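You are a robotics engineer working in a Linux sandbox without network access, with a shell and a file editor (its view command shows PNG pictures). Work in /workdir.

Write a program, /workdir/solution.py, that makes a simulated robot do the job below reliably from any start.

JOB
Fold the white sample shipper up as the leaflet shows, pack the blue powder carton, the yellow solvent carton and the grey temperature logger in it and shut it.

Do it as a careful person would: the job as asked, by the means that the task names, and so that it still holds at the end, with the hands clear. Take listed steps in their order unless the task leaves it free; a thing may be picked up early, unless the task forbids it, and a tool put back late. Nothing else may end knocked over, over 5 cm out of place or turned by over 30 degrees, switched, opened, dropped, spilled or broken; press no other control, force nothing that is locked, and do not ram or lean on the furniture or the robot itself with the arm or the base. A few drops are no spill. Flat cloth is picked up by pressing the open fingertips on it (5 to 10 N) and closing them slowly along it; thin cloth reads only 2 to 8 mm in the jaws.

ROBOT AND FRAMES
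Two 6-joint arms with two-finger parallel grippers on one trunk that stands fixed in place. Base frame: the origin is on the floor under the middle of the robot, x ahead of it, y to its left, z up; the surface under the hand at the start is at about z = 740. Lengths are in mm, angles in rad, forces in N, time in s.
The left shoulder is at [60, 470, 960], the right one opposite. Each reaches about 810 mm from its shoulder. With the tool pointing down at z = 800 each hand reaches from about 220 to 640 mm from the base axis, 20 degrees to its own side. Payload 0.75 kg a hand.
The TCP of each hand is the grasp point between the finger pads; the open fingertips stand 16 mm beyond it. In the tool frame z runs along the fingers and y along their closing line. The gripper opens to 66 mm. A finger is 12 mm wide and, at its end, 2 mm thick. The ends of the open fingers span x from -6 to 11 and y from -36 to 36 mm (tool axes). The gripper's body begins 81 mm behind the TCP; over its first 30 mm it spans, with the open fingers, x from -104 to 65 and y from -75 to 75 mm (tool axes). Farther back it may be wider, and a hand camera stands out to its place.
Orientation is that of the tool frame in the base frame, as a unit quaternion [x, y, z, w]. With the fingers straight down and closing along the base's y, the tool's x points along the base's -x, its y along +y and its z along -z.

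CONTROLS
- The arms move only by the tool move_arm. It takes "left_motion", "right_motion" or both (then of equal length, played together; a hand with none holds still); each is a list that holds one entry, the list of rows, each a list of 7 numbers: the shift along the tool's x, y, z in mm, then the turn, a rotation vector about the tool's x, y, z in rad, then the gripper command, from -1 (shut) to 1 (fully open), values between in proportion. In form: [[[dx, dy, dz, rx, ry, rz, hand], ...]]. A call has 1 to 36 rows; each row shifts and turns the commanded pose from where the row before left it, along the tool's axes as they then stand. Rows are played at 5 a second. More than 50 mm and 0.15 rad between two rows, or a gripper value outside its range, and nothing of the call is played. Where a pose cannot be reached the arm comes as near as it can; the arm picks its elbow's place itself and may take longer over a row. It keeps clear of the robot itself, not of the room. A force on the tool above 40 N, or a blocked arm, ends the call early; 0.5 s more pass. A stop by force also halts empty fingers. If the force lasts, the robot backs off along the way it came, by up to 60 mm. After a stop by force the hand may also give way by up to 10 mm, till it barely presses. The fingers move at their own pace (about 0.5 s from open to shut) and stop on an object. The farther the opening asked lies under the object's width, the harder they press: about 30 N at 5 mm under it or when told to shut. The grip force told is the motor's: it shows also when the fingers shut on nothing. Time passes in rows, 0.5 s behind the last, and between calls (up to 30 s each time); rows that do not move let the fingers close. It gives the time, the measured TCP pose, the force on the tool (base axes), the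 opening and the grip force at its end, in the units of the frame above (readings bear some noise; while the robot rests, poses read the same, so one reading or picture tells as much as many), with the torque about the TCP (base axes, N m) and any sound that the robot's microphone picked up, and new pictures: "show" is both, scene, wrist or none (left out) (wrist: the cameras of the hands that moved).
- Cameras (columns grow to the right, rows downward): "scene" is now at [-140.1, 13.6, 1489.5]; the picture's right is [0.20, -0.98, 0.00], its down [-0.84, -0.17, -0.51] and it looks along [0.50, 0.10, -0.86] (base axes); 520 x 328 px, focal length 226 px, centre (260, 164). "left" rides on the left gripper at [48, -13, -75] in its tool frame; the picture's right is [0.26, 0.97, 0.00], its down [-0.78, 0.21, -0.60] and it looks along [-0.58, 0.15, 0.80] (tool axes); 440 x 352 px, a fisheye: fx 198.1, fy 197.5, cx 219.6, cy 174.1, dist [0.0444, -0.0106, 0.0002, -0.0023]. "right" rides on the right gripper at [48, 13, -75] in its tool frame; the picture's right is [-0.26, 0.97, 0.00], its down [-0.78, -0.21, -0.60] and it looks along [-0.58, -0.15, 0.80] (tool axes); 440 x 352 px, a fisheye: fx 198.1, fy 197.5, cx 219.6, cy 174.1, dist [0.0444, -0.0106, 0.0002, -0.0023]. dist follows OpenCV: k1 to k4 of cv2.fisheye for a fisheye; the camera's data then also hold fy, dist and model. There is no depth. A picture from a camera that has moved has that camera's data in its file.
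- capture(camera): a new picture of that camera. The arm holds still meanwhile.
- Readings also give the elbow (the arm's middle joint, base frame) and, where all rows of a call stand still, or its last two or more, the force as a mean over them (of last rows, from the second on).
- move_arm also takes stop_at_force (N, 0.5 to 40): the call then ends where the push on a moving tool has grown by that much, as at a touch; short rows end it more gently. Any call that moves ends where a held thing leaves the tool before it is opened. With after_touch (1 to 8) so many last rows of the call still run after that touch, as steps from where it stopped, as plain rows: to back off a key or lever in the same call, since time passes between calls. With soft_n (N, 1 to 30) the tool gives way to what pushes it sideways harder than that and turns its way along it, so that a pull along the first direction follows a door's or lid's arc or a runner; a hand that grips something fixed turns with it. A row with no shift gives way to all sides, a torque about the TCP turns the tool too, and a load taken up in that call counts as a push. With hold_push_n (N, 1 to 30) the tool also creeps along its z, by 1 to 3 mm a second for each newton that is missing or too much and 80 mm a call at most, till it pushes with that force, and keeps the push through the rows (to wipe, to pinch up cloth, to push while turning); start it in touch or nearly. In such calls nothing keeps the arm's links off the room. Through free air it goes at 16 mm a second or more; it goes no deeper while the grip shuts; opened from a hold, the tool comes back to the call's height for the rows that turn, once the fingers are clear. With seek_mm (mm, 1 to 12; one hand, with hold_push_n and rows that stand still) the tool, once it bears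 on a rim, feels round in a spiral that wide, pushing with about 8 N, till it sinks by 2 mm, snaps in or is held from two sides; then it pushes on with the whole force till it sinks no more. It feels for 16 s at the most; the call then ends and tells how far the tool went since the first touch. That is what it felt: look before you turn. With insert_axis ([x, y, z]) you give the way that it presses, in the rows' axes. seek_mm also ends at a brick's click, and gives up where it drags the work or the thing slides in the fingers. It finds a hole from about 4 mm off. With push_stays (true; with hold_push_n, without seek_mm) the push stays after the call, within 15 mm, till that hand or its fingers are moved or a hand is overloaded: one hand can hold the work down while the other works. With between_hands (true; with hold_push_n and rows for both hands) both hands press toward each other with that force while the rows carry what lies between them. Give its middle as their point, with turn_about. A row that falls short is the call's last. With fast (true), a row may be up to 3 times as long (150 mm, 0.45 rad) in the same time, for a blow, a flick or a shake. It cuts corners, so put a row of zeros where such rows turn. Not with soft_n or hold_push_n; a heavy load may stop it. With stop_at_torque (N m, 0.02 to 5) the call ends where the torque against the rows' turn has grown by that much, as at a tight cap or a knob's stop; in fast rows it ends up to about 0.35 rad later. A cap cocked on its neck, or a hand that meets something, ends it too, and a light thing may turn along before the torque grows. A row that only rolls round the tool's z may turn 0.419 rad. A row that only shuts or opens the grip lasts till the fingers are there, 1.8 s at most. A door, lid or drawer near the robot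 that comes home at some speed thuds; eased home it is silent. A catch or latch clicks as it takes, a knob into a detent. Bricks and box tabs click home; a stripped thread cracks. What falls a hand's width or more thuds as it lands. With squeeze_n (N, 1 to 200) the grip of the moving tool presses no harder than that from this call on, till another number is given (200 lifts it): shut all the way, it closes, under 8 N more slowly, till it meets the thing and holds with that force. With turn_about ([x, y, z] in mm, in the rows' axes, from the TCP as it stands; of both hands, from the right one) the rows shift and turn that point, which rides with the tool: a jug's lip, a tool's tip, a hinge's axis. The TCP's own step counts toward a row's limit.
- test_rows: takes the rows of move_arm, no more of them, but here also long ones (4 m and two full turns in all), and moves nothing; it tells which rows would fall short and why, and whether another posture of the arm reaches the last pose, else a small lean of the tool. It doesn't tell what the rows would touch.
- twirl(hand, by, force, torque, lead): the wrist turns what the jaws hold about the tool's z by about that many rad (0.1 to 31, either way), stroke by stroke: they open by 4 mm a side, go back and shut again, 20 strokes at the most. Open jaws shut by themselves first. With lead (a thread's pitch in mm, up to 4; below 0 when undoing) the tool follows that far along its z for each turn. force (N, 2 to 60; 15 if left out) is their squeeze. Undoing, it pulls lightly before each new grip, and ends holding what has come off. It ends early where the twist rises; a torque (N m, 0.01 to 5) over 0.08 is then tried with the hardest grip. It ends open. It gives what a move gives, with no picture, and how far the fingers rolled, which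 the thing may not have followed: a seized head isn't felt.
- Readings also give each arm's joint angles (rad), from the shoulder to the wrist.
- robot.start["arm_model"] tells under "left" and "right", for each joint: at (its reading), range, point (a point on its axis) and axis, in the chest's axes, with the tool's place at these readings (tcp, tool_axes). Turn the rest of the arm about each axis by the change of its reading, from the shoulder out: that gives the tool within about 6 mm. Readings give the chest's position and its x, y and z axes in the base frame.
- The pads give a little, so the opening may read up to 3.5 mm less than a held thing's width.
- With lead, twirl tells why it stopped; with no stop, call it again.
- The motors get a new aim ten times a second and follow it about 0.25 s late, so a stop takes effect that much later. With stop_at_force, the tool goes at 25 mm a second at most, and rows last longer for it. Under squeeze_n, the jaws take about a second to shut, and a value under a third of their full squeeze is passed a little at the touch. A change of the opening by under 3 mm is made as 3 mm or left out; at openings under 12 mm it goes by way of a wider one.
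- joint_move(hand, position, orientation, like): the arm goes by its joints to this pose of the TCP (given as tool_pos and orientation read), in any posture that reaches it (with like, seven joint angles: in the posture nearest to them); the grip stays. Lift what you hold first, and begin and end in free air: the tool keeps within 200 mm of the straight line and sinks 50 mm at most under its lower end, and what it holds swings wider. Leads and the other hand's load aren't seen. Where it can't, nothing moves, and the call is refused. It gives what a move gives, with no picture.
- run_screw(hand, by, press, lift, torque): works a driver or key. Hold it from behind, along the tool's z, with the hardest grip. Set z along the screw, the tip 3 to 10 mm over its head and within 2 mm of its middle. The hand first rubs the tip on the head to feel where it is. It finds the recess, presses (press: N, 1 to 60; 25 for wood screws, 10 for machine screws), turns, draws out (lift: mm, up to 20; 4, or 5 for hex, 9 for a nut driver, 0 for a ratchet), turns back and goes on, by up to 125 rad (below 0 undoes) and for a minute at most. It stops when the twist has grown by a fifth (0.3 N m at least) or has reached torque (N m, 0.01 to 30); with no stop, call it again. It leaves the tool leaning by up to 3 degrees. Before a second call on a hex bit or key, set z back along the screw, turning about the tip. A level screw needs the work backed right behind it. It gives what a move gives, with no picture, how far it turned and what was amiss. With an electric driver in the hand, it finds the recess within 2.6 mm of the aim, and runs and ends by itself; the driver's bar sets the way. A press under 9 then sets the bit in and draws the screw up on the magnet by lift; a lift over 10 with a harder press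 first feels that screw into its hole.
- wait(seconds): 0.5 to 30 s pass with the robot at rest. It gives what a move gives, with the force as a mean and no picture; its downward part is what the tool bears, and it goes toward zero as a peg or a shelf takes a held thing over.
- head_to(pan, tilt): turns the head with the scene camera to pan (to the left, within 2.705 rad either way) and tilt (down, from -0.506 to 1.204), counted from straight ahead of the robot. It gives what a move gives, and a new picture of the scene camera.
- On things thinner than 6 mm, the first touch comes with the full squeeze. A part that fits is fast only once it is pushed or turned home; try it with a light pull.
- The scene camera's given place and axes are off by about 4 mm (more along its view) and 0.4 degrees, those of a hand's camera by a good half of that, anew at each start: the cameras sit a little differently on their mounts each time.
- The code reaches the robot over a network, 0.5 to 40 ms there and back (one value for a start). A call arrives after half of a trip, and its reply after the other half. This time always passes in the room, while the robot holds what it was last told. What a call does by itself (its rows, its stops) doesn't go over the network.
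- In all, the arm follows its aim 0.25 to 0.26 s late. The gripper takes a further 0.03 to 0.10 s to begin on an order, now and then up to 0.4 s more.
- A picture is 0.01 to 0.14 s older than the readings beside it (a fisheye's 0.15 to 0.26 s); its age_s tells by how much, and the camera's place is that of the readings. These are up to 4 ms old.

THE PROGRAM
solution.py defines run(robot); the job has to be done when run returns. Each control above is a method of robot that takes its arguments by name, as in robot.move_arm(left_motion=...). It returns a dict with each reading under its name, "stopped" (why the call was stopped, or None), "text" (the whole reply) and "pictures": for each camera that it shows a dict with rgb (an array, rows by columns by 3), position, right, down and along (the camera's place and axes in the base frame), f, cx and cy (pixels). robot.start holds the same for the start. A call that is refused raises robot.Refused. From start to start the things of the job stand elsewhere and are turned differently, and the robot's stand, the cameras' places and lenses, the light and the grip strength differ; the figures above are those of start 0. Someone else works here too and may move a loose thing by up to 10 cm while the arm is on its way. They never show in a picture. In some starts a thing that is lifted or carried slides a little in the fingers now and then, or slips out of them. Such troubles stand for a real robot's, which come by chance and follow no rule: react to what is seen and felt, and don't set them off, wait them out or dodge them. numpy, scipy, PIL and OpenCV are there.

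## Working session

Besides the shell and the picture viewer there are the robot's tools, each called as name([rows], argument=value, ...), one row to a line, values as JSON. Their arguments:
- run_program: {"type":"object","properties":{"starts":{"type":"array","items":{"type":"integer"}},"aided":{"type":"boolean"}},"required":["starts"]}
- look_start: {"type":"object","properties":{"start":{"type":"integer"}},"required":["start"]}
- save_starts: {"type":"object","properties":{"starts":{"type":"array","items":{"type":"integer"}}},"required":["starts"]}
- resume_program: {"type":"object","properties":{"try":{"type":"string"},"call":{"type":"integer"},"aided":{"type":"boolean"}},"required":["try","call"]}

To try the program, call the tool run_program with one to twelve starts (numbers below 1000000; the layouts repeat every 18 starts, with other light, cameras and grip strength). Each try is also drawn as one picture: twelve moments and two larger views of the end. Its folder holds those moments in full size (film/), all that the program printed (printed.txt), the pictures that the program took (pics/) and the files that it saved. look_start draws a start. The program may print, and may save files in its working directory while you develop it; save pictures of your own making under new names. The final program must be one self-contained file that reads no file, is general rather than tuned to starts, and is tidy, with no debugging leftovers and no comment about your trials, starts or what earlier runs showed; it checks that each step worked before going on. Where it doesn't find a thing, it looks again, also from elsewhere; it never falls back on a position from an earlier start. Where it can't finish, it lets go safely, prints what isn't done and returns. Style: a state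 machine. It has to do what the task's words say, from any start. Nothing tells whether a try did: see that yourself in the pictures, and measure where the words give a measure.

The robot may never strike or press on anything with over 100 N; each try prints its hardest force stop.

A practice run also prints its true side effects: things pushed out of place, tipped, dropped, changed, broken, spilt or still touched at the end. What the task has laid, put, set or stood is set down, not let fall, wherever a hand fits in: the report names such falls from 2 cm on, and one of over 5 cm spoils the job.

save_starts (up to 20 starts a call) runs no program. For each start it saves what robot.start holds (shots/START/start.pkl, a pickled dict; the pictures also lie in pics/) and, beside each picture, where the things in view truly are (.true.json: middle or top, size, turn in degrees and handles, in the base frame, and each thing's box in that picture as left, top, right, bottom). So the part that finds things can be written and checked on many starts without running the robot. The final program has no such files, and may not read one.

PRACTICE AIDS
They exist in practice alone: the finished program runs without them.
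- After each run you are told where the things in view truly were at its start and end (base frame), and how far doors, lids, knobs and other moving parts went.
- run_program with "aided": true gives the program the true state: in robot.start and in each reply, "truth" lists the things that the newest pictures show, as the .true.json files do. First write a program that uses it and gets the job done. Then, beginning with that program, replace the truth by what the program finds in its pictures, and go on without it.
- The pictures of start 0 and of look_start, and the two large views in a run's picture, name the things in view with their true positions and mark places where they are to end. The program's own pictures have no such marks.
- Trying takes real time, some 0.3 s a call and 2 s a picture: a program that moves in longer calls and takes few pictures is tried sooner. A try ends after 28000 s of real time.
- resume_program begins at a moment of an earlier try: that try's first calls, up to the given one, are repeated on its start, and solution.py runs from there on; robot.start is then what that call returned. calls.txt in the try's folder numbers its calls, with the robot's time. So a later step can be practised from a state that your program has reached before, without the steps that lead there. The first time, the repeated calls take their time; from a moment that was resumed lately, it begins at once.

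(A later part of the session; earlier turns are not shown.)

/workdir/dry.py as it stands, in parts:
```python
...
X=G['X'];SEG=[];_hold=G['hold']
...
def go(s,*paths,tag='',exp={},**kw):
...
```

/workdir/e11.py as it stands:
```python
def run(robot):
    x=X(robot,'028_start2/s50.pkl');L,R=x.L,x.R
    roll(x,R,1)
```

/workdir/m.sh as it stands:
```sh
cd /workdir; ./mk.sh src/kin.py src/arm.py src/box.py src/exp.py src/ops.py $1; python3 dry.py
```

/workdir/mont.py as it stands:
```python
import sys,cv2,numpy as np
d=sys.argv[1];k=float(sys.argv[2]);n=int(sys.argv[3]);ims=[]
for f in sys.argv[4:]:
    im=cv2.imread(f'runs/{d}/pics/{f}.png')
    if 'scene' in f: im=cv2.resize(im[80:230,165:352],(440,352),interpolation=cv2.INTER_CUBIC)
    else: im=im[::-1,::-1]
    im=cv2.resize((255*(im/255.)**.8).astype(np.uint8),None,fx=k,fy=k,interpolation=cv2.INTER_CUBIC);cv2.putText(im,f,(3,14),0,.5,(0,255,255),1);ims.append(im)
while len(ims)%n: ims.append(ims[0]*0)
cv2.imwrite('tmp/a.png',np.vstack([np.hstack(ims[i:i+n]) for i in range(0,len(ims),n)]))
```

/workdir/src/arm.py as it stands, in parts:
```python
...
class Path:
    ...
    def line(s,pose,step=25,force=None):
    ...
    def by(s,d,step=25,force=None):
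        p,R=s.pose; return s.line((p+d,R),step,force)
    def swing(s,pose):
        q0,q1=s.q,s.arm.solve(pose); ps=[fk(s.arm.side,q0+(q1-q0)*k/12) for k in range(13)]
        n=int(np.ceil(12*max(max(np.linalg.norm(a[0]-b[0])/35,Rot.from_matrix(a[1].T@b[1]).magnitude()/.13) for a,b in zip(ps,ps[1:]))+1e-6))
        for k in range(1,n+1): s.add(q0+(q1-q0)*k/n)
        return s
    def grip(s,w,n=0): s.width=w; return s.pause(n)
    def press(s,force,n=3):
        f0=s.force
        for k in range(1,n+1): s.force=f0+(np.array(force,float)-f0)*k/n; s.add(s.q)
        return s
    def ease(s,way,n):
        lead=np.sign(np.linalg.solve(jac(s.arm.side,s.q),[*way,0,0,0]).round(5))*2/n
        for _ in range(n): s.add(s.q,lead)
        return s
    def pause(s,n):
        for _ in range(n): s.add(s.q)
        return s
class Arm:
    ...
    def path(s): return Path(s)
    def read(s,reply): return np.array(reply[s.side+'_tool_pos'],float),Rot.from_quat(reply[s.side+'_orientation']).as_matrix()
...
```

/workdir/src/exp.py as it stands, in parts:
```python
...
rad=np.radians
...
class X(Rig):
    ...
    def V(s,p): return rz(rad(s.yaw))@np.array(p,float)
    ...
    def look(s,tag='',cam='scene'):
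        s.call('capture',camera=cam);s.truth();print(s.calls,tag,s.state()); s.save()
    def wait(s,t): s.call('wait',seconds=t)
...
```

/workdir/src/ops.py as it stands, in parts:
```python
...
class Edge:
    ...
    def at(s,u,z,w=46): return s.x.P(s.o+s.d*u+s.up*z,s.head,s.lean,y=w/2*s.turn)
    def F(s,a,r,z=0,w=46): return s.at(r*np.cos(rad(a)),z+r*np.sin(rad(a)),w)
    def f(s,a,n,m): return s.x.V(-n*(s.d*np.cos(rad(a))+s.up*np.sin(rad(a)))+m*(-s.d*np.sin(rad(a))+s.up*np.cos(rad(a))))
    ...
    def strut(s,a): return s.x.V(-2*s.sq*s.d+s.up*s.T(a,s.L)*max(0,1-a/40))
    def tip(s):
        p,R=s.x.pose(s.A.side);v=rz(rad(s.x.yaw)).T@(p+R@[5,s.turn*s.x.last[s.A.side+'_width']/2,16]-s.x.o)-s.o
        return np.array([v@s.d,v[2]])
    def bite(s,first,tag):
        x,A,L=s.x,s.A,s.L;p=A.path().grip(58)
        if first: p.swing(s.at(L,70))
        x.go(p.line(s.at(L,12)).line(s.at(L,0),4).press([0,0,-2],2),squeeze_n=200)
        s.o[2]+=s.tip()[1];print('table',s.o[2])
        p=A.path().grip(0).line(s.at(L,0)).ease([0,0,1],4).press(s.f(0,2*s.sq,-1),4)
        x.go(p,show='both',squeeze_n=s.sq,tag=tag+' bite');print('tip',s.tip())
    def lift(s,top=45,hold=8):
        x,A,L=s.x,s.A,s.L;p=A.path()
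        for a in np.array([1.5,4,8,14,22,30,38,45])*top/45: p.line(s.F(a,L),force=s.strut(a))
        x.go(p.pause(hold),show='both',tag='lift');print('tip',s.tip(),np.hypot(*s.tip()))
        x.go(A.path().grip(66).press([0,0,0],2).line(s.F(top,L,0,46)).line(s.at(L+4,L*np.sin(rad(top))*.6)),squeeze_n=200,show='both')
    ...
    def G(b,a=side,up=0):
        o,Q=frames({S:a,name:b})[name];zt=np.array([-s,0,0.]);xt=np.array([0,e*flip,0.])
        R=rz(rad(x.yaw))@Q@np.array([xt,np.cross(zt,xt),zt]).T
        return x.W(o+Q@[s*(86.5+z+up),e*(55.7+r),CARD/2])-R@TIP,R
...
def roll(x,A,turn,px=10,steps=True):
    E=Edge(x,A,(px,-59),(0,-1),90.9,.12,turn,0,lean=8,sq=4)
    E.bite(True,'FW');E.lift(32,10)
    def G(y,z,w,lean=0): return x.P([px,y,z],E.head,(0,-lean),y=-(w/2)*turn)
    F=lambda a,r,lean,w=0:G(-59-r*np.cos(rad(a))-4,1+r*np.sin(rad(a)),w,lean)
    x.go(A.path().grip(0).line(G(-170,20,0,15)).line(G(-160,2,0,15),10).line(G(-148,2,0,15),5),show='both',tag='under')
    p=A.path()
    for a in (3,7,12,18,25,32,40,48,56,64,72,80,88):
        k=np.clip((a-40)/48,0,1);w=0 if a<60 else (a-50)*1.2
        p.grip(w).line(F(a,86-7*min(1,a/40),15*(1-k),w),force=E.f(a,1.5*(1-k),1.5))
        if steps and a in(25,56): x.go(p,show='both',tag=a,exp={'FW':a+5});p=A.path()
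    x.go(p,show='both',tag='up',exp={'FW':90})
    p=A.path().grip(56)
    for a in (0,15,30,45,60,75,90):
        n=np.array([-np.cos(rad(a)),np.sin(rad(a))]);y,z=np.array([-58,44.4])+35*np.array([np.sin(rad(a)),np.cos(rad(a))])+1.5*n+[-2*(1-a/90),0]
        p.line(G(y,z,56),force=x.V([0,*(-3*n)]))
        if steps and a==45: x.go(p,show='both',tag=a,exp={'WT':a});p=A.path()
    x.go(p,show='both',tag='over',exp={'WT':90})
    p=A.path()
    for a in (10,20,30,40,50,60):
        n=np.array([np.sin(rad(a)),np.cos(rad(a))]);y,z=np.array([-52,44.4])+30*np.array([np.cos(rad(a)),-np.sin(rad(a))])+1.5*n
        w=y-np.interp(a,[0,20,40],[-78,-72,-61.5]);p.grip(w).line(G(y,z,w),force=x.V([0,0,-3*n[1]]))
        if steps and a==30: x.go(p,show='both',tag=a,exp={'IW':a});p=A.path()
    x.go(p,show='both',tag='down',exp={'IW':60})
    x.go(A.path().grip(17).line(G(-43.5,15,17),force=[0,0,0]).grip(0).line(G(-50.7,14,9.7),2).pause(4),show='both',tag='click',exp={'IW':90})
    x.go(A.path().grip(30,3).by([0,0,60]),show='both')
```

resume_program(try="028_start2", call=50, aided=true)

```text
start 2: the program crashed; ended at 186 s after 13 calls; force stops 1, the hardest at 40 N; side effects: shipper is still touched; shipper roll is still touched; shipper inner is still touched; picture: runs/029_start2/film.png
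truly, at the start (base frame, mm): white sample shipper middle [431.0, 125.0, 741.0], turned -23.0 degrees; blue powder carton middle [351.0, -355.0, 755.0], turned -36.0 degrees; white sample shipper inside top [432.0, 127.0, 743.0], turned -23.0 degrees; yellow solvent carton middle [403.0, -133.0, 755.0], turned 165.0 degrees; grey temperature logger middle [309.0, -78.0, 749.0], turned -129.0 degrees; white sample shipper left front ear middle [300.0, 91.0, 741.0], turned to -0.0 degrees (shut 90.0, open 0.0); white sample shipper left side middle [332.0, 167.0, 741.0], turned to 0.0 degrees (shut 90.0, open 0.0); white sample shipper front wall middle [400.0, 51.0, 741.0], turned to -0.0 degrees (shut 90.0, open 0.0); white sample shipper wall top middle [390.0, 28.0, 741.0], turned to -0.0 degrees (shut 90.0, open 0.0); white sample shipper inner wall middle [381.0, 5.0, 741.0], turned to 0.0 degrees (shut 90.0, open 0.0); white sample shipper left back ear middle [363.0, 241.0, 741.0], turned to 0.0 degrees (shut 90.0, open 0.0); white sample shipper back wall middle [463.0, 200.0, 741.0], turned to -0.0 degrees (shut 90.0, open 0.0); white sample shipper right front ear middle [499.0, 7.0, 741.0], turned to -0.0 degrees (shut 90.0, open 0.0); white sample shipper right side middle [531.0, 83.0, 741.0], turned to 0.0 degrees (shut 90.0, open 0.0); white sample shipper left lid wing middle [403.0, 310.0, 741.0], turned to 0.0 degrees (shut 90.0, open 0.0); white sample shipper lid middle [492.0, 269.0, 741.0], turned to -0.0 degrees (shut 90.0, open 0.0)
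truly, at the end (base frame, mm): white sample shipper middle [415.0, -12.0, 741.0], turned -22.0 degrees; blue powder carton middle [351.0, -355.0, 755.0], turned -36.0 degrees; white sample shipper inside top [415.0, -10.0, 743.0], turned -22.0 degrees; yellow solvent carton middle [453.0, -346.0, 755.0], turned -180.0 degrees; grey temperature logger middle [450.0, -278.0, 749.0], turned -180.0 degrees; white sample shipper wall top middle [393.0, -63.0, 786.0], turned to 56.4 degrees (shut 90.0, open 0.0); white sample shipper inner wall middle [402.0, -41.0, 783.0], turned to 46.5 degrees (shut 90.0, open 0.0); white sample shipper front wall middle [392.0, -66.0, 763.0], turned to 91.1 degrees (shut 90.0, open 0.0); white sample shipper back wall middle [445.0, 63.0, 742.0], turned to 0.5 degrees (shut 90.0, open 0.0); white sample shipper left back ear middle [363.0, 96.0, 763.0], turned to -0.8 degrees (shut 90.0, open 0.0); white sample shipper right front ear middle [452.0, -83.0, 765.0], turned to 100.1 degrees (shut 90.0, open 0.0); white sample shipper left side middle [333.0, 22.0, 763.0], turned to 84.8 degrees (shut 90.0, open 0.0); white sample shipper right side middle [496.0, -46.0, 763.0], turned to 84.8 degrees (shut 90.0, open 0.0); white sample shipper lid middle [474.0, 133.0, 742.0], turned to -0.1 degrees (shut 90.0, open 0.0); white sample shipper left lid wing middle [385.0, 172.0, 742.0], turned to 0.2 degrees (shut 90.0, open 0.0); white sample shipper right back ear middle [527.0, 28.0, 763.0], turned to -1.0 degrees (shut 90.0, open 0.0)
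truly, parts that move: white sample shipper left front ear turns from 90 (shut) to 0 (open) degrees: -0 at the start, -0 to 86.2 on the way, 86.1 at the end; white sample shipper left side turns from 90 (shut) to 0 (open) degrees: 0 at the start, 0 to 84.8 on the way, 84.8 at the end; white sample shipper front wall turns from 90 (shut) to 0 (open) degrees: -0 at the start, -0 to 91.2 on the way, 91.1 at the end; white sample shipper wall top turns from 90 (shut) to 0 (open) degrees: -0 at the start, -0 to 64.4 on the way, 56.4 at the end; white sample shipper inner wall turns from 90 (shut) to 0 (open) degrees: 0 at the start, -1.5 to 46.5 on the way, 46.5 at the end; white sample shipper left back ear turns from 90 (shut) to 0 (open) degrees: 0 at the start, -0.9 to 0 on the way, -0.8 at the end; white sample shipper back wall turns from 90 (shut) to 0 (open) degrees: -0 at the start, -0.1 to 0.5 on the way, 0.5 at the end; white sample shipper right front ear turns from 90 (shut) to 0 (open) degrees: -0 at the start, -0 to 100.4 on the way, 100.1 at the end
E=83 RS=80 RBE=-1
59 45  r err[-0.2  1.8  3. ] F[ -3. -14.   4.] w56.2 | [412. -13.] -24.0  LFE=86 LS=80 FW=82 WT=52 IW=11 LBE=-1 RFE=88 RS=79 RBE=-1
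60 over  r err[0.  1.4 3.7] F[ -3. -13.   7.] w56.2 | [412. -13.] -24.0  LFE=86 LS=83 FW=87 WT=60 IW=35 LBE=-1 RFE=93 RS=83 RBE=-1
61 30  r err[ 0.2  4.7 14.5] F[ -3. -12.  17.] w42.5 | [412. -13.] -24.0  LFE=86 LS=84 FW=88 WT=64 IW=34 LBE=-1 RFE=94 RS=84 RBE=-1
62 down  r err[ 2.6  5.2 26. ] F[ 0.  1. 25.] w29.2 | [414. -12.] -23.0  LFE=86 LS=85 FW=91 WT=59 IW=40 LBE=-1 RFE=100 RS=85 RBE=-1
Traceback (most recent call last):
  File "solution.py", line 286, in run
    roll(x,R,1)
    ~~~~^^^^^^^
  File "solution.py", line 282, in roll
    x.go(A.path().grip(17).line(G(-43.5,15,17),force=[0,0,0]).grip(0).line(G(-50.7,14,9.7),2).pause(4),show='both',tag='click',exp={'IW':90})
    ~~~~^^^^^^^^^^^^^^^^^^^^^^^^^^^^^^^^^^^^^^^^^^^^^^^^^^^^^^^^^^^^^^^^^^^^^^^^^^^^^^^^^^^^^^^^^^^^^^^^^^^^^^^^^^^^^^^^^^^^^^^^^^^^^^^^^^^^^
  File "solution.py", line 173, in go
    r=s.play(*paths,**kw)
  File "solution.py", line 118, in play
    if r['stopped'] or 'out of reach' in r['text']: raise Stopped(r['text'])
                                                    ^^^^^^^^^^^^^^^^^^^^^^^^
<run_path>.Stopped: time_s: 186.4
left_tool_pos: [392.1, 45.1, 759.1]
left_orientation: [0.829, 0.492, -0.157, 0.215]
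left_contact_force: [0.1, 1.2, 4.3]
left_wrist_torque: [0.08, -0.16, -0.01]
left_width: 0.0
left_finger_force: 23.1
left_joint angles: [0.757, 0.764, 0.0, 1.555, 0.771, 0.618, -1.909]
left_elbow: [242.0, 297.8, 1134.8]
right_tool_pos: [399.7, -51.5, 799.2]
right_orientation: [0.98, -0.196, 0.014, -0.021]
right_contact_force: [-2.5, -2.9, 5.1]
right_wrist_torque: [0.29, -0.13, 0.03]
right_width: 24.1
right_finger_force: 16.7
right_joint angles: [0.89, 0.803, 0.0, 1.206, -0.007, 1.082, -1.852]
right_elbow: [222.0, -270.0, 1126.0]
right joints allow a turn about the tool's z of: [4.887, -1.222]
chest position: [-0.2, 0.2, 960.0]
chest axes: [[1.0, 0.0, 0.0004], [0.0, 1.0, 0.0], [-0.0004, 0.0, 1.0]]
head pan, tilt: [0.0, 0.949]
stops so far: 1, the hardest at 40 N
stopped in row 2 (right hand): the force on the tool passed its limit at 40 N (the readings are from after the stop); the commanded pose is now the measured one
```

```bash
cd /workdir && head -14 runs/029_start2/printed.txt; ls runs/029_start2/pics/*.png | xargs -n1 basename | tr '\n' ' '
```

```text
51   r err[-1.  -0.2  1.8] F[ 1.  3. 14.] w58.1 
table 1.0643491305303314
52 FW bite  r err[ 0.3 -2.6  0.9] F[ 2. -7. -4.] w41.1 | [407. -16.] -26.0  LFE=86 LS=81 LBE=-1 RFE=83 RS=80 RBE=-1
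tip [92.4  1.4]
53 lift  r err[-1.4 12.3 12.3] F[-0. -0. -6.] w0.0 | [409. -15.] -25.0  LFE=86 LS=81 FW=1 WT=2 IW=-2 LBE=-1 RFE=83 RS=80 RBE=-1
tip [44.  63.7] 77.36512454084937
54   r err[1.6 1.7 4.4] F[1. 5. 2.] w65.9 | [409. -15.] -25.0  LFE=86 LS=81 FW=1 WT=2 IW=-2 LBE=-1 RFE=83 RS=80 RBE=-1
55 under  r err[-0.3 -4.1 -0.7] F[ -4. -16.   7.] w0.0 | [409. -15.] -25.0  LFE=86 LS=81 FW=1 WT=2 IW=-2 LBE=-1 RFE=83 RS=80 RBE=-1
56 25  r err[ 2.  -4.7  0. ] F[ -1. -13.  -4.] w0.0 | [411. -14.] -24.0  LFE=86 LS=81 FW=11 WT=16 IW=10 LBE=-1 RFE=83 RS=80 RBE=-1
57 56  r err[ 0.4 -1.6 -0.7] F[ -4. -15.   3.] w0.0 | [412. -13.] -24.0  LFE=86 LS=81 FW=26 WT=16 IW=14 LBE=-1 RFE=83 RS=80 RBE=-1
58 up  r err[-0.4  0.1  0.8] F[ -4. -16.   2.] w45.1 | [412. -13.] -24.0  LFE=86 LS=81 FW=59 WT=49 IW=10 LBE=-1 RFE=83 RS=80 RBE=-1
59 45  r err[-0.2  1.8  3. ] F[ -3. -14.   4.] w56.2 | [412. -13.] -24.0  LFE=86 LS=80 FW=82 WT=52 IW=11 LBE=-1 RFE=88 RS=79 RBE=-1
60 over  r err[0.  1.4 3.7] F[ -3. -13.   7.] w56.2 | [412. -13.] -24.0  LFE=86 LS=83 FW=87 WT=60 IW=35 LBE=-1 RFE=93 RS=83 RBE=-1
61 30  r err[ 0.2  4.7 14.5] F[ -3. -12.  17.] w42.5 | [412. -13.] -24.0  LFE=86 LS=84 FW=88 WT=64 IW=34 LBE=-1 RFE=94 RS=84 RBE=-1
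073_scene.png 075_right.png 075_scene.png 076_right.png 076_scene.png 077_right.png 077_scene.png 078_right.png 078_scene.png 079_right.png 079_scene.png 080_right.png 080_scene.png 081_right.png 081_scene.png 082_right.png 082_scene.png 083_right.png 083_scene.png 084_right.png 084_scene.png 085_right.png 085_scene.png 086_right.png 086_scene.png 
```

```bash
cd /workdir && python3 mont.py 029_start2 1.0 3 076_right 080_right 082_right 083_right 084_right 086_right
```

```text
(no output)
```

View /workdir/tmp/a.png

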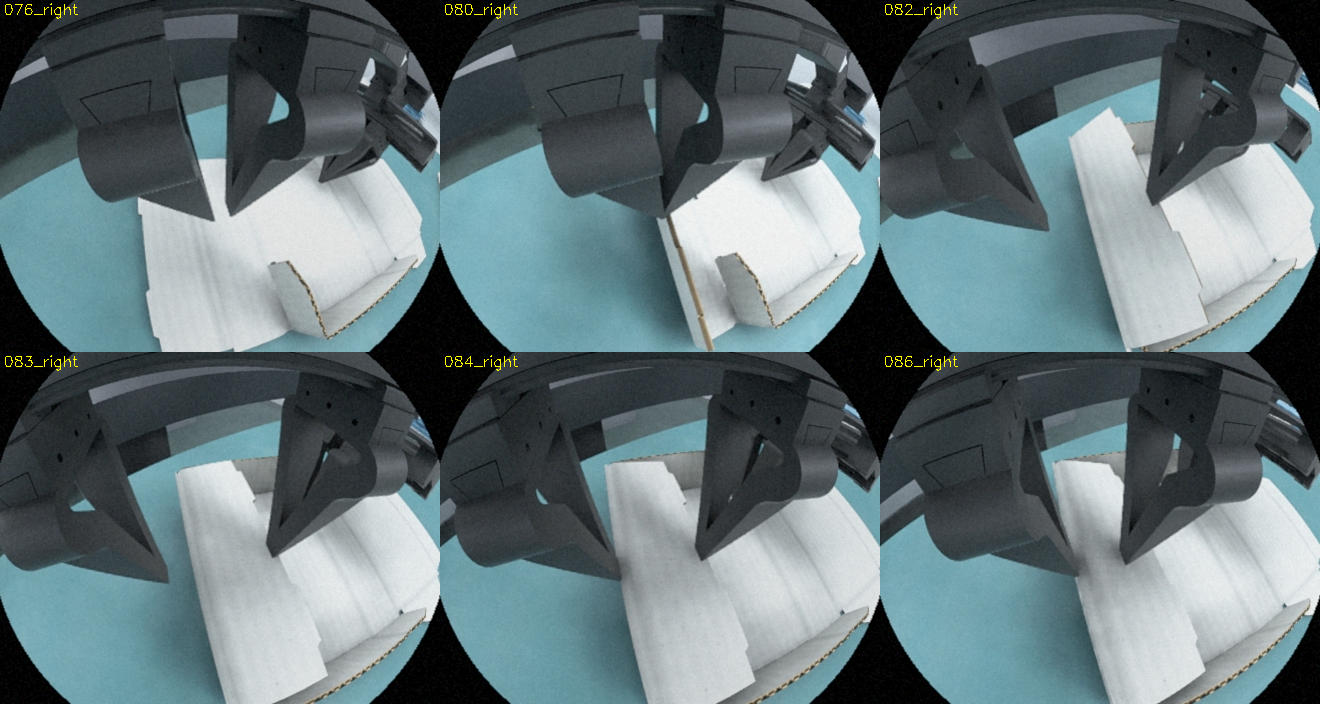

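```bash
cd /workdir
python3 - <<'E'
s=open('/workdir/src/ops.py').read()
i=s.index("    def bite");j=s.index("        x.go(p.pause(hold)")
s=s[:i]+'''    def bite(s,first,tag):
        x,A,L=s.x,s.A,s.L;p=A.path().grip(46)
        if first: p.swing(s.at(L+6,70))
        x.go(p.line(s.at(L+6,12)).line(s.at(L+6,0),4).press([0,0,-2],2),squeeze_n=200)
        s.o[2]+=s.tip()[1];print('table',s.o[2])
        p=A.path().grip(0).line(s.at(L+1,0),2,force=s.f(0,2*s.sq,-2.5)).pause(2)
        x.go(p,show='both',squeeze_n=s.sq,tag=tag+' bite');print('tip',s.tip())
    def lift(s,top=45,hold=8):
        x,A,L=s.x,s.A,s.L;p=A.path().ease([0,0,1],3)
        for a in np.array([1,3,7,13,21,30,38,45])*top/45: p.line(s.F(a,L),force=s.strut(a))
'''+s[j:]
s=s.replace("p=A.path().grip(56)","p=A.path().grip(66)").replace("p.line(G(y,z,56),","p.line(G(y,z,66),")
s=s.replace("np.interp(a,[0,20,40],[-78,-72,-61.5]);","np.interp(a,[0,30,50],[-88,-90,-62.5]);w=min(w,66);")
open('/workdir/src/ops.py','w').write(s)
E
./m.sh e11.py | cut -c1-120 | tail -5
```

```text
60 over ['r'] 3 hands (24.3, 'd405', 'f-1') low 132 xmin 280 q3 1.29 q5 1.10 dq 0.03 q6 [-1.8] [('r', -0.0, 'f-1', 'IW')
61 30 ['r'] 3 hands (27.0, 'd405', 'f-1') low 117 xmin 282 q3 1.29 q5 1.06 dq 0.01 q6 [-1.8] [('r', 0.1, 'f-1', 'IW')]
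62 down ['r'] 3 hands (24.7, 'd405', 'motor') low 105 xmin 285 q3 1.24 q5 1.07 dq 0.03 q6 [-1.8] [('r', 0.2, 'f-1', 'IW'
63 click ['r'] 7 hands (27.1, 'd405', 'rail') low 100 xmin 283 q3 1.27 q5 1.03 dq 0.02 q6 [-1.8] [('r', -4.9, 'f+1', 'FW
64  ['r'] 6 hands (24.1, 'd405', 'f-1') low 100 xmin 283 q3 1.27 q5 1.03 dq 0.05 q6 [-1.8] []
```

resume_program(try="028_start2", call=50, aided=true)

```text
start 2: the program ran to its end; ended at 189 s after 14 calls; force stops 0; side effects: shipper is still touched; picture: runs/030_start2/film.png
truly, at the start (base frame, mm): white sample shipper middle [431.0, 125.0, 741.0], turned -23.0 degrees; blue powder carton middle [351.0, -355.0, 755.0], turned -36.0 degrees; white sample shipper inside top [432.0, 127.0, 743.0], turned -23.0 degrees; yellow solvent carton middle [403.0, -133.0, 755.0], turned 165.0 degrees; grey temperature logger middle [309.0, -78.0, 749.0], turned -129.0 degrees; white sample shipper left front ear middle [300.0, 91.0, 741.0], turned to -0.0 degrees (shut 90.0, open 0.0); white sample shipper left side middle [332.0, 167.0, 741.0], turned to 0.0 degrees (shut 90.0, open 0.0); white sample shipper front wall middle [400.0, 51.0, 741.0], turned to -0.0 degrees (shut 90.0, open 0.0); white sample shipper wall top middle [390.0, 28.0, 741.0], turned to -0.0 degrees (shut 90.0, open 0.0); white sample shipper inner wall middle [381.0, 5.0, 741.0], turned to 0.0 degrees (shut 90.0, open 0.0); white sample shipper left back ear middle [363.0, 241.0, 741.0], turned to 0.0 degrees (shut 90.0, open 0.0); white sample shipper back wall middle [463.0, 200.0, 741.0], turned to -0.0 degrees (shut 90.0, open 0.0); white sample shipper right front ear middle [499.0, 7.0, 741.0], turned to -0.0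 degrees (shut 90.0, open 0.0); white sample shipper right side middle [531.0, 83.0, 741.0], turned to 0.0 degrees (shut 90.0, open 0.0); white sample shipper left lid wing middle [403.0, 310.0, 741.0], turned to 0.0 degrees (shut 90.0, open 0.0); white sample shipper lid middle [492.0, 269.0, 741.0], turned to -0.0 degrees (shut 90.0, open 0.0)
truly, at the end (base frame, mm): white sample shipper middle [414.0, -13.0, 741.0], turned -23.0 degrees; blue powder carton middle [351.0, -355.0, 755.0], turned -36.0 degrees; white sample shipper inside top [414.0, -12.0, 743.0], turned -23.0 degrees; yellow solvent carton middle [453.0, -346.0, 755.0], turned -180.0 degrees; grey temperature logger middle [450.0, -278.0, 749.0], turned -180.0 degrees; white sample shipper inner wall middle [385.0, -80.0, 797.0], turned to 36.7 degrees (shut 90.0, open 0.0); white sample shipper back wall middle [445.0, 61.0, 742.0], turned to 0.5 degrees (shut 90.0, open 0.0); white sample shipper left back ear middle [362.0, 96.0, 762.0], turned to -0.8 degrees (shut 90.0, open 0.0); white sample shipper wall top middle [380.0, -93.0, 778.0], turned to 44.7 degrees (shut 90.0, open 0.0); white sample shipper left side middle [331.0, 22.0, 763.0], turned to 80.7 degrees (shut 90.0, open 0.0); white sample shipper front wall middle [385.0, -80.0, 758.0], turned to 49.7 degrees (shut 90.0, open 0.0); white sample shipper right front ear middle [449.0, -91.0, 767.0], turned to 86.6 degrees (shut 90.0, open 0.0); white sample shipper lid middle [475.0, 131.0, 742.0], turned to -0.2 degrees (shut 90.0, open 0.0); white sample shipper right side middle [496.0, -48.0, 763.0], turned to 80.5 degrees (shut 90.0, open 0.0); white sample shipper left lid wing middle [386.0, 171.0, 742.0], turned to 0.2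 degrees (shut 90.0, open 0.0); white sample shipper right back ear middle [528.0, 25.0, 762.0], turned to -1.0 degrees (shut 90.0, open 0.0)
truly, parts that move: white sample shipper left front ear turns from 90 (shut) to 0 (open) degrees: -0 at the start, -0 to 86.2 on the way, 86.1 at the end; white sample shipper left side turns from 90 (shut) to 0 (open) degrees: 0 at the start, 0 to 88.8 on the way, 80.7 at the end; white sample shipper front wall turns from 90 (shut) to 0 (open) degrees: -0 at the start, -0.1 to 90.7 on the way, 49.7 at the end; white sample shipper wall top turns from 90 (shut) to 0 (open) degrees: -0 at the start, -0 to 85.4 on the way, 44.7 at the end; white sample shipper inner wall turns from 90 (shut) to 0 (open) degrees: 0 at the start, -1.5 to 75 on the way, 36.7 at the end; white sample shipper left back ear turns from 90 (shut) to 0 (open) degrees: 0 at the start, -0.9 to 0 on the way, -0.8 at the end; white sample shipper back wall turns from 90 (shut) to 0 (open) degrees: -0 at the start, -0.1 to 0.6 on the way, 0.5 at the end; white sample shipper right front ear turns from 90 (shut) to 0 (open) degrees: -0 at the start, -0 to 93.5 on the way, 86.6 at the end
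51   r err[-1.  -0.2  1.1] F[ 2.  3. 12.] w46.2 
table 1.1356521660715089
52 FW bite  r err[-0.3 -1.4 -0.2] F[ -3. -24.   8.] w41.4 | [407. -16.] -26.0  LFE=86 LS=81 LBE=-1 RFE=83 RS=80 RBE=-1
tip [92.4  0.2]
53 lift  r err[-1.  13.3 12.5] F[ 1.  4. -3.] w0.0 | [410. -14.] -25.0  LFE=86 LS=81 WT=4 IW=-2 LBE=-1 RFE=83 RS=80 RBE=-1
tip [44.3 63.9] 77.72329171474982
54   r err[2.3 3.  6.2] F[2. 5. 3.] w65.9 | [410. -14.] -25.0  LFE=86 LS=81 WT=4 IW=-2 LBE=-1 RFE=83 RS=80 RBE=-1
55 under  r err[-0.4 -4.5 -0.4] F[ -4. -16.   6.] w0.0 | [410. -14.] -25.0  LFE=86 LS=81 WT=4 IW=-2 LBE=-1 RFE=83 RS=80 RBE=-1
56 25  r err[ 1.9 -3.7  0.3] F[ -1. -12.  -5.] w0.0 | [412. -13.] -24.0  LFE=86 LS=81 FW=9 WT=21 IW=12 LBE=-1 RFE=83 RS=80 RBE=-1
57 56  r err[ 0.2 -1.1 -0.6] F[ -4. -15.   2.] w0.0 | [413. -13.] -24.0  LFE=86 LS=81 FW=26 WT=21 IW=13 LBE=-1 RFE=83 RS=80 RBE=-1
58 up  r err[-1.3  0.7  0.9] F[ -6. -16.   2.] w45.1 | [413. -13.] -24.0  LFE=86 LS=81 FW=60 WT=49 IW=9 LBE=-1 BW=1 RFE=83 RS=80 RBE=-1
59 45  r err[-1.1  2.7  3. ] F[ -3. -14.   3.] w65.9 | [413. -13.] -24.0  LFE=86 LS=80 FW=83 WT=52 IW=10 LBE=-1 BW=1 RFE=88 RS=79 RBE=-1
60 over  r err[-0.7  2.2  3.5] F[ -3. -12.   6.] w65.9 | [413. -13.] -24.0  LFE=86 LS=83 FW=87 WT=60 IW=35 LBE=-1 BW=1 RFE=93 RS=83 RBE=-1
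61 30  r err[-0.4  2.8  3.8] F[1. 6. 8.] w65.9 | [413. -13.] -24.0  LFE=86 LS=87 FW=88 WT=76 IW=39 LBE=-1 BW=1 RFE=92 RS=87 RBE=-1
62 down  r err[-0.3  0.2 10.3] F[-0.  1. 13.] w28.1 | [412. -14.] -24.0  LFE=86 LS=88 FW=91 WT=80 IW=53 LBE=-1 BW=1 RFE=94 RS=88 RBE=-1
63 click  r err[ 2.   2.7 13.5] F[ 2. 10.  4.] w15.2 | [414. -13.] -23.0  LFE=86 LS=89 FW=90 WT=85 IW=75 LBE=-1 RFE=92 RS=89 RBE=-1
64   r err[ 3.5 -0.2  0.8] F[-1. -2. -7.] w30.0 | [414. -13.] -23.0  LFE=86 LS=81 FW=50 WT=45 IW=37 LBE=-1 RFE=87 RS=80 RBE=-1
```

```bash
cd /workdir && python3 - <<'E'
s=open('/workdir/src/ops.py').read()
i=s.index("    p=A.path()\n    for a in (10,20,30,40,50,60)")
s=s[:i]+'''    seat(x,A,turn,px)
def seat(x,A,turn,px):
    def G(y,z,w,lean=0): return x.P([px,y,z],-90+90*turn,(0,-lean),y=-(w/2)*turn)
    p=A.path()
    for a in (10,20,30,40,50,58,66):
        n=np.array([np.sin(rad(a)),np.cos(rad(a))]);y,z=np.array([-52.5,44.4])+34*np.array([np.cos(rad(a)),-np.sin(rad(a))])+1.5*n
        w=min(66,y-np.interp(a,[0,30,66],[-88,-90,-67]));p.grip(w).line(G(y,z,w),force=x.V([0,0,-4*n[1]]))
        if a==40: x.go(p,show='both',tag=a,exp={'IW':a});p=A.path()
    x.go(p.pause(2),show='both',tag='down',exp={'IW':60})
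    x.go(A.path().grip(23).line(G(-38,12,23),force=[0,0,0]).grip(0).line(G(-50.7,11,9.7),2).pause(4),show='both',tag='click',exp={'IW':90});print(x.last[A.side+'_finger_force'])
    x.go(A.path().press([0,0,-10],3).pause(3),show='both',tag='push')
    x.go(A.path().press([0,0,0],2).grip(30,3).by([0,0,60]),show='both')
'''
open('/workdir/src/ops.py','w').write(s)
E
cat > e12.py <<'E'
def run(robot):
    x=X(robot,'030_start2/s60.pkl');L,R=x.L,x.R
    seat(x,R,1,10)
E
./m.sh e12.py | cut -c1-120 | tail -5
```

```text
62 down ['r'] 5 hands (24.4, 'd405', 'motor') low 100 xmin 292 q3 1.22 q5 1.07 dq 0.01 q6 [-1.8] [('l', 13.7, 'f-1', 'LB
63 click ['r'] 9 hands (21.8, 'd405', 'motor') low 97 xmin 291 q3 1.20 q5 1.06 dq 0.02 q6 [-1.8] [('l', 13.7, 'f-1', 'LB
0.0
64 push ['r'] 6 hands (30.8, 'd405', 'rail') low 97 xmin 291 q3 1.24 q5 1.06 dq 0.00 q6 [-1.8] [('l', 13.7, 'f-1', 'LBE'
65  ['r'] 8 hands (28.7, 'd405', 'f-1') low 97 xmin 291 q3 1.21 q5 1.06 dq 0.04 q6 [-1.8] [('l', 13.7, 'f-1', 'LBE')]
```

resume_program(try="030_start2", call=60, aided=true)

```text
start 2: the program ran to its end; ended at 192 s after 5 calls; force stops 0; side effects: shipper is still touched; picture: runs/031_start2/film.png
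truly, at the start (base frame, mm): white sample shipper middle [431.0, 125.0, 741.0], turned -23.0 degrees; blue powder carton middle [351.0, -355.0, 755.0], turned -36.0 degrees; white sample shipper inside top [432.0, 127.0, 743.0], turned -23.0 degrees; yellow solvent carton middle [403.0, -133.0, 755.0], turned 165.0 degrees; grey temperature logger middle [309.0, -78.0, 749.0], turned -129.0 degrees; white sample shipper left front ear middle [300.0, 91.0, 741.0], turned to -0.0 degrees (shut 90.0, open 0.0); white sample shipper left side middle [332.0, 167.0, 741.0], turned to 0.0 degrees (shut 90.0, open 0.0); white sample shipper front wall middle [400.0, 51.0, 741.0], turned to -0.0 degrees (shut 90.0, open 0.0); white sample shipper wall top middle [390.0, 28.0, 741.0], turned to -0.0 degrees (shut 90.0, open 0.0); white sample shipper inner wall middle [381.0, 5.0, 741.0], turned to 0.0 degrees (shut 90.0, open 0.0); white sample shipper left back ear middle [363.0, 241.0, 741.0], turned to 0.0 degrees (shut 90.0, open 0.0); white sample shipper back wall middle [463.0, 200.0, 741.0], turned to -0.0 degrees (shut 90.0, open 0.0); white sample shipper right front ear middle [499.0, 7.0, 741.0], turned to -0.0 degrees (shut 90.0, open 0.0); white sample shipper right side middle [531.0, 83.0, 741.0], turned to 0.0 degrees (shut 90.0, open 0.0); white sample shipper left lid wing middle [403.0, 310.0, 741.0], turned to 0.0 degrees (shut 90.0, open 0.0); white sample shipper lid middle [492.0, 269.0, 741.0], turned to -0.0 degrees (shut 90.0, open 0.0)
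truly, at the end (base frame, mm): white sample shipper middle [413.0, -14.0, 741.0], turned -24.0 degrees; blue powder carton middle [351.0, -355.0, 755.0], turned -36.0 degrees; white sample shipper inside top [413.0, -12.0, 743.0], turned -24.0 degrees; yellow solvent carton middle [453.0, -346.0, 755.0], turned -180.0 degrees; grey temperature logger middle [450.0, -278.0, 749.0], turned -180.0 degrees; white sample shipper inner wall middle [385.0, -77.0, 795.0], turned to 39.3 degrees (shut 90.0, open 0.0); white sample shipper back wall middle [445.0, 60.0, 742.0], turned to 0.4 degrees (shut 90.0, open 0.0); white sample shipper left back ear middle [362.0, 96.0, 762.0], turned to -0.8 degrees (shut 90.0, open 0.0); white sample shipper wall top middle [378.0, -92.0, 778.0], turned to 50.5 degrees (shut 90.0, open 0.0); white sample shipper left side middle [330.0, 23.0, 763.0], turned to 80.7 degrees (shut 90.0, open 0.0); white sample shipper front wall middle [383.0, -80.0, 758.0], turned to 49.8 degrees (shut 90.0, open 0.0); white sample shipper right front ear middle [448.0, -91.0, 767.0], turned to 86.6 degrees (shut 90.0, open 0.0); white sample shipper lid middle [476.0, 130.0, 742.0], turned to -0.4 degrees (shut 90.0, open 0.0); white sample shipper right side middle [495.0, -50.0, 763.0], turned to 80.5 degrees (shut 90.0, open 0.0); white sample shipper left lid wing middle [387.0, 171.0, 742.0], turned to 0.2 degrees (shut 90.0, open 0.0); white sample shipper right back ear middle [528.0, 24.0, 762.0], turned to -1.0 degrees (shut 90.0, open 0.0)
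truly, parts that move: white sample shipper left front ear turns from 90 (shut) to 0 (open) degrees: -0 at the start, -0 to 87.9 on the way, 87.9 at the end; white sample shipper left side turns from 90 (shut) to 0 (open) degrees: 0 at the start, 0 to 90.1 on the way, 80.7 at the end; white sample shipper front wall turns from 90 (shut) to 0 (open) degrees: -0 at the start, -0.1 to 90.1 on the way, 49.8 at the end; white sample shipper wall top turns from 90 (shut) to 0 (open) degrees: -0 at the start, -0 to 96.3 on the way, 50.5 at the end; white sample shipper inner wall turns from 90 (shut) to 0 (open) degrees: 0 at the start, -1.5 to 77.3 on the way, 39.3 at the end; white sample shipper left back ear turns from 90 (shut) to 0 (open) degrees: 0 at the start, -0.9 to 0 on the way, -0.8 at the end; white sample shipper back wall turns from 90 (shut) to 0 (open) degrees: -0 at the start, -0.1 to 0.6 on the way, 0.4 at the end; white sample shipper right front ear turns from 90 (shut) to 0 (open) degrees: -0 at the start, -0 to 93 on the way, 86.6 at the end
61 40  r err[-0.   3.5  3.3] F[-1. -3.  6.] w58.1 | [413. -13.] -24.0  LFE=86 LS=88 FW=88 WT=84 IW=39 LBE=-1 BW=1 RFE=92 RS=88 RBE=-1
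62 down  r err[-0.3  3.3  4.1] F[ 0. -3.  7.] w30.0 | [412. -14.] -24.0  LFE=86 LS=90 FW=90 WT=96 IW=46 LBE=-1 RFE=91 RS=90 RBE=-1
63 click  r err[1.9 3.6 7.1] F[ 4. 15. -2.] w18.5 | [413. -13.] -23.0  LFE=86 LS=89 FW=88 WT=91 IW=70 LBE=-1 BW=1 RFE=90 RS=89 RBE=-1
26.6
64 push  r err[2.  3.2 7.2] F[ 5. 15.  8.] w17.0 | [413. -13.] -23.0  LFE=86 LS=89 FW=88 WT=86 IW=77 LBE=-1 BW=1 RFE=90 RS=89 RBE=-1
65   r err[0.7 0.8 1.3] F[-0. -3. -6.] w30.3 | [413. -14.] -24.0  LFE=86 LS=81 FW=50 WT=50 IW=39 LBE=-1 RFE=87 RS=81 RBE=-1
```

```bash
cd /workdir && python3 - <<'E'
s=open('/workdir/src/ops.py').read()
i=s.index("    for a in (10,20,30,40,50,58,66)")
s=s[:i]+'''    for a in (10,20,30,40,50):
        n=np.array([np.sin(rad(a)),np.cos(rad(a))]);y,z=np.array([-52.5,44.4])+36*np.array([np.cos(rad(a)),-np.sin(rad(a))])+1.5*n
        w=min(66,y-np.interp(a,[0,30,50],[-88,-90,-74]));p.grip(w).line(G(y,z,w),force=x.V([0,*(-5*n)]))
    x.go(p,show='both',tag=a,exp={'IW':a})
    x.go(A.path().grip(38).line(G(-30,6,38),3,force=x.V([0,-4,-5])).pause(2),show='both',tag='down',exp={'IW':60})
    x.go(A.path().grip(30).line(G(-32,6,30),force=[0,0,0]).grip(0).line(G(-50.7,6,9.7),2).pause(4),show='both',tag='click',exp={'IW':90});print(x.last[A.side+'_finger_force'])
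    x.wait(4);x.look()
    x.go(A.path().press([0,0,-15],3).pause(3),show='both',tag='push',squeeze_n=7)
    x.go(A.path().press([0,0,0],2).grip(30,3).by([0,0,60]),show='both',squeeze_n=200)
'''
open('/workdir/src/ops.py','w').write(s)
E
./m.sh e12.py | cut -c1-120 | tail -3
```

```text
0.0
66 push ['r'] 6 hands (30.8, 'd405', 'rail') low 92 xmin 291 q3 1.24 q5 1.05 dq 0.00 q6 [-1.8] [('l', 13.7, 'f-1', 'LBE'
67  ['r'] 8 hands (29.5, 'd405', 'f-1') low 92 xmin 291 q3 1.22 q5 1.05 dq 0.04 q6 [-1.8] [('l', 13.7, 'f-1', 'LBE')]
```

resume_program(try="030_start2", call=60, aided=true)

```text
start 2: the program ran to its end; ended at 197 s after 7 calls; force stops 0; side effects: shipper is still touched; picture: runs/032_start2/film.png
truly, at the start (base frame, mm): white sample shipper middle [431.0, 125.0, 741.0], turned -23.0 degrees; blue powder carton middle [351.0, -355.0, 755.0], turned -36.0 degrees; white sample shipper inside top [432.0, 127.0, 743.0], turned -23.0 degrees; yellow solvent carton middle [403.0, -133.0, 755.0], turned 165.0 degrees; grey temperature logger middle [309.0, -78.0, 749.0], turned -129.0 degrees; white sample shipper left front ear middle [300.0, 91.0, 741.0], turned to -0.0 degrees (shut 90.0, open 0.0); white sample shipper left side middle [332.0, 167.0, 741.0], turned to 0.0 degrees (shut 90.0, open 0.0); white sample shipper front wall middle [400.0, 51.0, 741.0], turned to -0.0 degrees (shut 90.0, open 0.0); white sample shipper wall top middle [390.0, 28.0, 741.0], turned to -0.0 degrees (shut 90.0, open 0.0); white sample shipper inner wall middle [381.0, 5.0, 741.0], turned to 0.0 degrees (shut 90.0, open 0.0); white sample shipper left back ear middle [363.0, 241.0, 741.0], turned to 0.0 degrees (shut 90.0,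 open 0.0); white sample shipper back wall middle [463.0, 200.0, 741.0], turned to -0.0 degrees (shut 90.0, open 0.0); white sample shipper right front ear middle [499.0, 7.0, 741.0], turned to -0.0 degrees (shut 90.0, open 0.0); white sample shipper right side middle [531.0, 83.0, 741.0], turned to 0.0 degrees (shut 90.0, open 0.0); white sample shipper left lid wing middle [403.0, 310.0, 741.0], turned to 0.0 degrees (shut 90.0, open 0.0); white sample shipper lid middle [492.0, 269.0, 741.0], turned to -0.0 degrees (shut 90.0, open 0.0)
truly, at the end (base frame, mm): white sample shipper middle [412.0, -14.0, 741.0], turned -25.0 degrees; blue powder carton middle [351.0, -355.0, 755.0], turned -36.0 degrees; white sample shipper inside top [412.0, -13.0, 743.0], turned -25.0 degrees; yellow solvent carton middle [453.0, -346.0, 755.0], turned -180.0 degrees; grey temperature logger middle [450.0, -278.0, 749.0], turned -180.0 degrees; white sample shipper inner wall middle [384.0, -74.0, 789.0], turned to 66.0 degrees (shut 90.0, open 0.0); white sample shipper wall top middle [376.0, -92.0, 779.0], turned to 42.8 degrees (shut 90.0, open 0.0); white sample shipper back wall middle [445.0, 59.0, 742.0], turned to 0.5 degrees (shut 90.0, open 0.0); white sample shipper left back ear middle [363.0, 96.0, 762.0], turned to -0.8 degrees (shut 90.0, open 0.0); white sample shipper left side middle [330.0, 23.0, 763.0], turned to 80.8 degrees (shut 90.0, open 0.0); white sample shipper front wall middle [381.0, -80.0, 759.0], turned to 51.6 degrees (shut 90.0, open 0.0); white sample shipper right front ear middle [445.0, -93.0, 767.0], turned to 86.6 degrees (shut 90.0, open 0.0); white sample shipper right side middle [493.0, -52.0, 763.0], turned to 80.6 degrees (shut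 90.0, open 0.0); white sample shipper lid middle [477.0, 128.0, 742.0], turned to -0.5 degrees (shut 90.0, open 0.0); white sample shipper left lid wing middle [389.0, 171.0, 742.0], turned to 0.2 degrees (shut 90.0, open 0.0); white sample shipper right back ear middle [527.0, 21.0, 762.0], turned to -1.0 degrees (shut 90.0, open 0.0)
truly, parts that move: white sample shipper left front ear turns from 90 (shut) to 0 (open) degrees: -0 at the start, -0 to -0 on the way, -0 at the end; white sample shipper left side turns from 90 (shut) to 0 (open) degrees: 0 at the start, 0 to 88.5 on the way, 80.8 at the end; white sample shipper front wall turns from 90 (shut) to 0 (open) degrees: -0 at the start, -0 to 90.1 on the way, 51.6 at the end; white sample shipper wall top turns from 90 (shut) to 0 (open) degrees: -0 at the start, -0 to 82.9 on the way, 42.8 at the end; white sample shipper inner wall turns from 90 (shut) to 0 (open) degrees: 0 at the start, 0 to 112.3 on the way, 66 at the end; white sample shipper left back ear turns from 90 (shut) to 0 (open) degrees: 0 at the start, -0.8 to 0 on the way, -0.8 at the end; white sample shipper back wall turns from 90 (shut) to 0 (open) degrees: -0 at the start, -0 to 0.9 on the way, 0.5 at the end; white sample shipper right front ear turns from 90 (shut) to 0 (open) degrees: -0 at the start, -0 to 93 on the way, 86.6 at the end
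61 50  r err[-0.  -3.  -0.3] F[ -4. -13.   6.] w45.9 | [413. -13.] -24.0  LFE=86 LS=88 FW=87 WT=80 IW=64 LBE=-1 BW=1 RFE=89 RS=88 RBE=-1
62 down  r err[-0.1 -4.4 -1.9] F[ -3. -13.   8.] w37.7 | [412. -14.] -24.0  LFE=86 LS=88 FW=88 WT=83 IW=68 LBE=-1 RFE=89 RS=88 RBE=-1
63 click  r err[ 2.8 -0.1 -1.2] F[ 6. 19. -8.] w8.1 | [414. -13.] -23.0  LFE=86 LS=88 FW=90 WT=68 IW=112 LBE=-1 BW=1 RFE=90 RS=88 LID=-1 RBE=-1
33.3
65  | [414. -13.] -23.0  LFE=86 LS=88 FW=90 WT=68 IW=112 LBE=-1 BW=1 RFE=90 RS=88 RBE=-1
66 push  r err[ 0.9 -2.1 -1.4] F[-0.  4.  4.] w8.9 | [412. -14.] -24.0  LFE=86 LS=88 FW=90 WT=68 IW=112 LBE=-1 BW=1 RFE=90 RS=88 RBE=-1
67   r err[1.2 1.2 1.8] F[-1. -3. -5.] w30.0 | [412. -14.] -25.0  LFE=86 LS=81 FW=52 WT=43 IW=66 LBE=-1 RFE=87 RS=81 RBE=-1
```

```bash
cd /workdir && python3 - <<'E'
s=open('/workdir/src/ops.py').read()
i=s.index("    x.go(A.path().grip(38).line(G(-30,6,38)")
s=s[:i]+'''    x.go(A.path().grip(38).line(G(-28,10,38),3,force=x.V([0,-2,-4])).pause(2),show='both',tag='down',exp={'IW':60})
    x.go(A.path().grip(30).line(G(-32,10,30),force=[0,0,0]).grip(0).line(G(-50.7,10,9.7),2).pause(4),show='both',tag='click',exp={'IW':90});print(x.last[A.side+'_finger_force'])
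    x.go(A.path().ease([0,0,-1],2).pause(2),show='both',tag='light',squeeze_n=8);print(x.last[A.side+'_finger_force'])
    for n in (8,16,24):
        x.go(A.path().line(G(-50.7,10-n/4,9.7),1,force=[0,0,-n]).pause(3),show='both',tag=n)
    x.go(A.path().grip(30,3).press([0,0,0],2).by([0,0,60]),show='both',squeeze_n=200)
'''
open('/workdir/src/ops.py','w').write(s)
E
./m.sh e12.py | cut -c1-120 | tail -1
```

```text
68  ['r'] 8 hands (29.9, 'd405', 'f-1') low 90 xmin 291 q3 1.22 q5 1.04 dq 0.04 q6 [-1.8] [('l', 13.7, 'f-1', 'LBE')]
```

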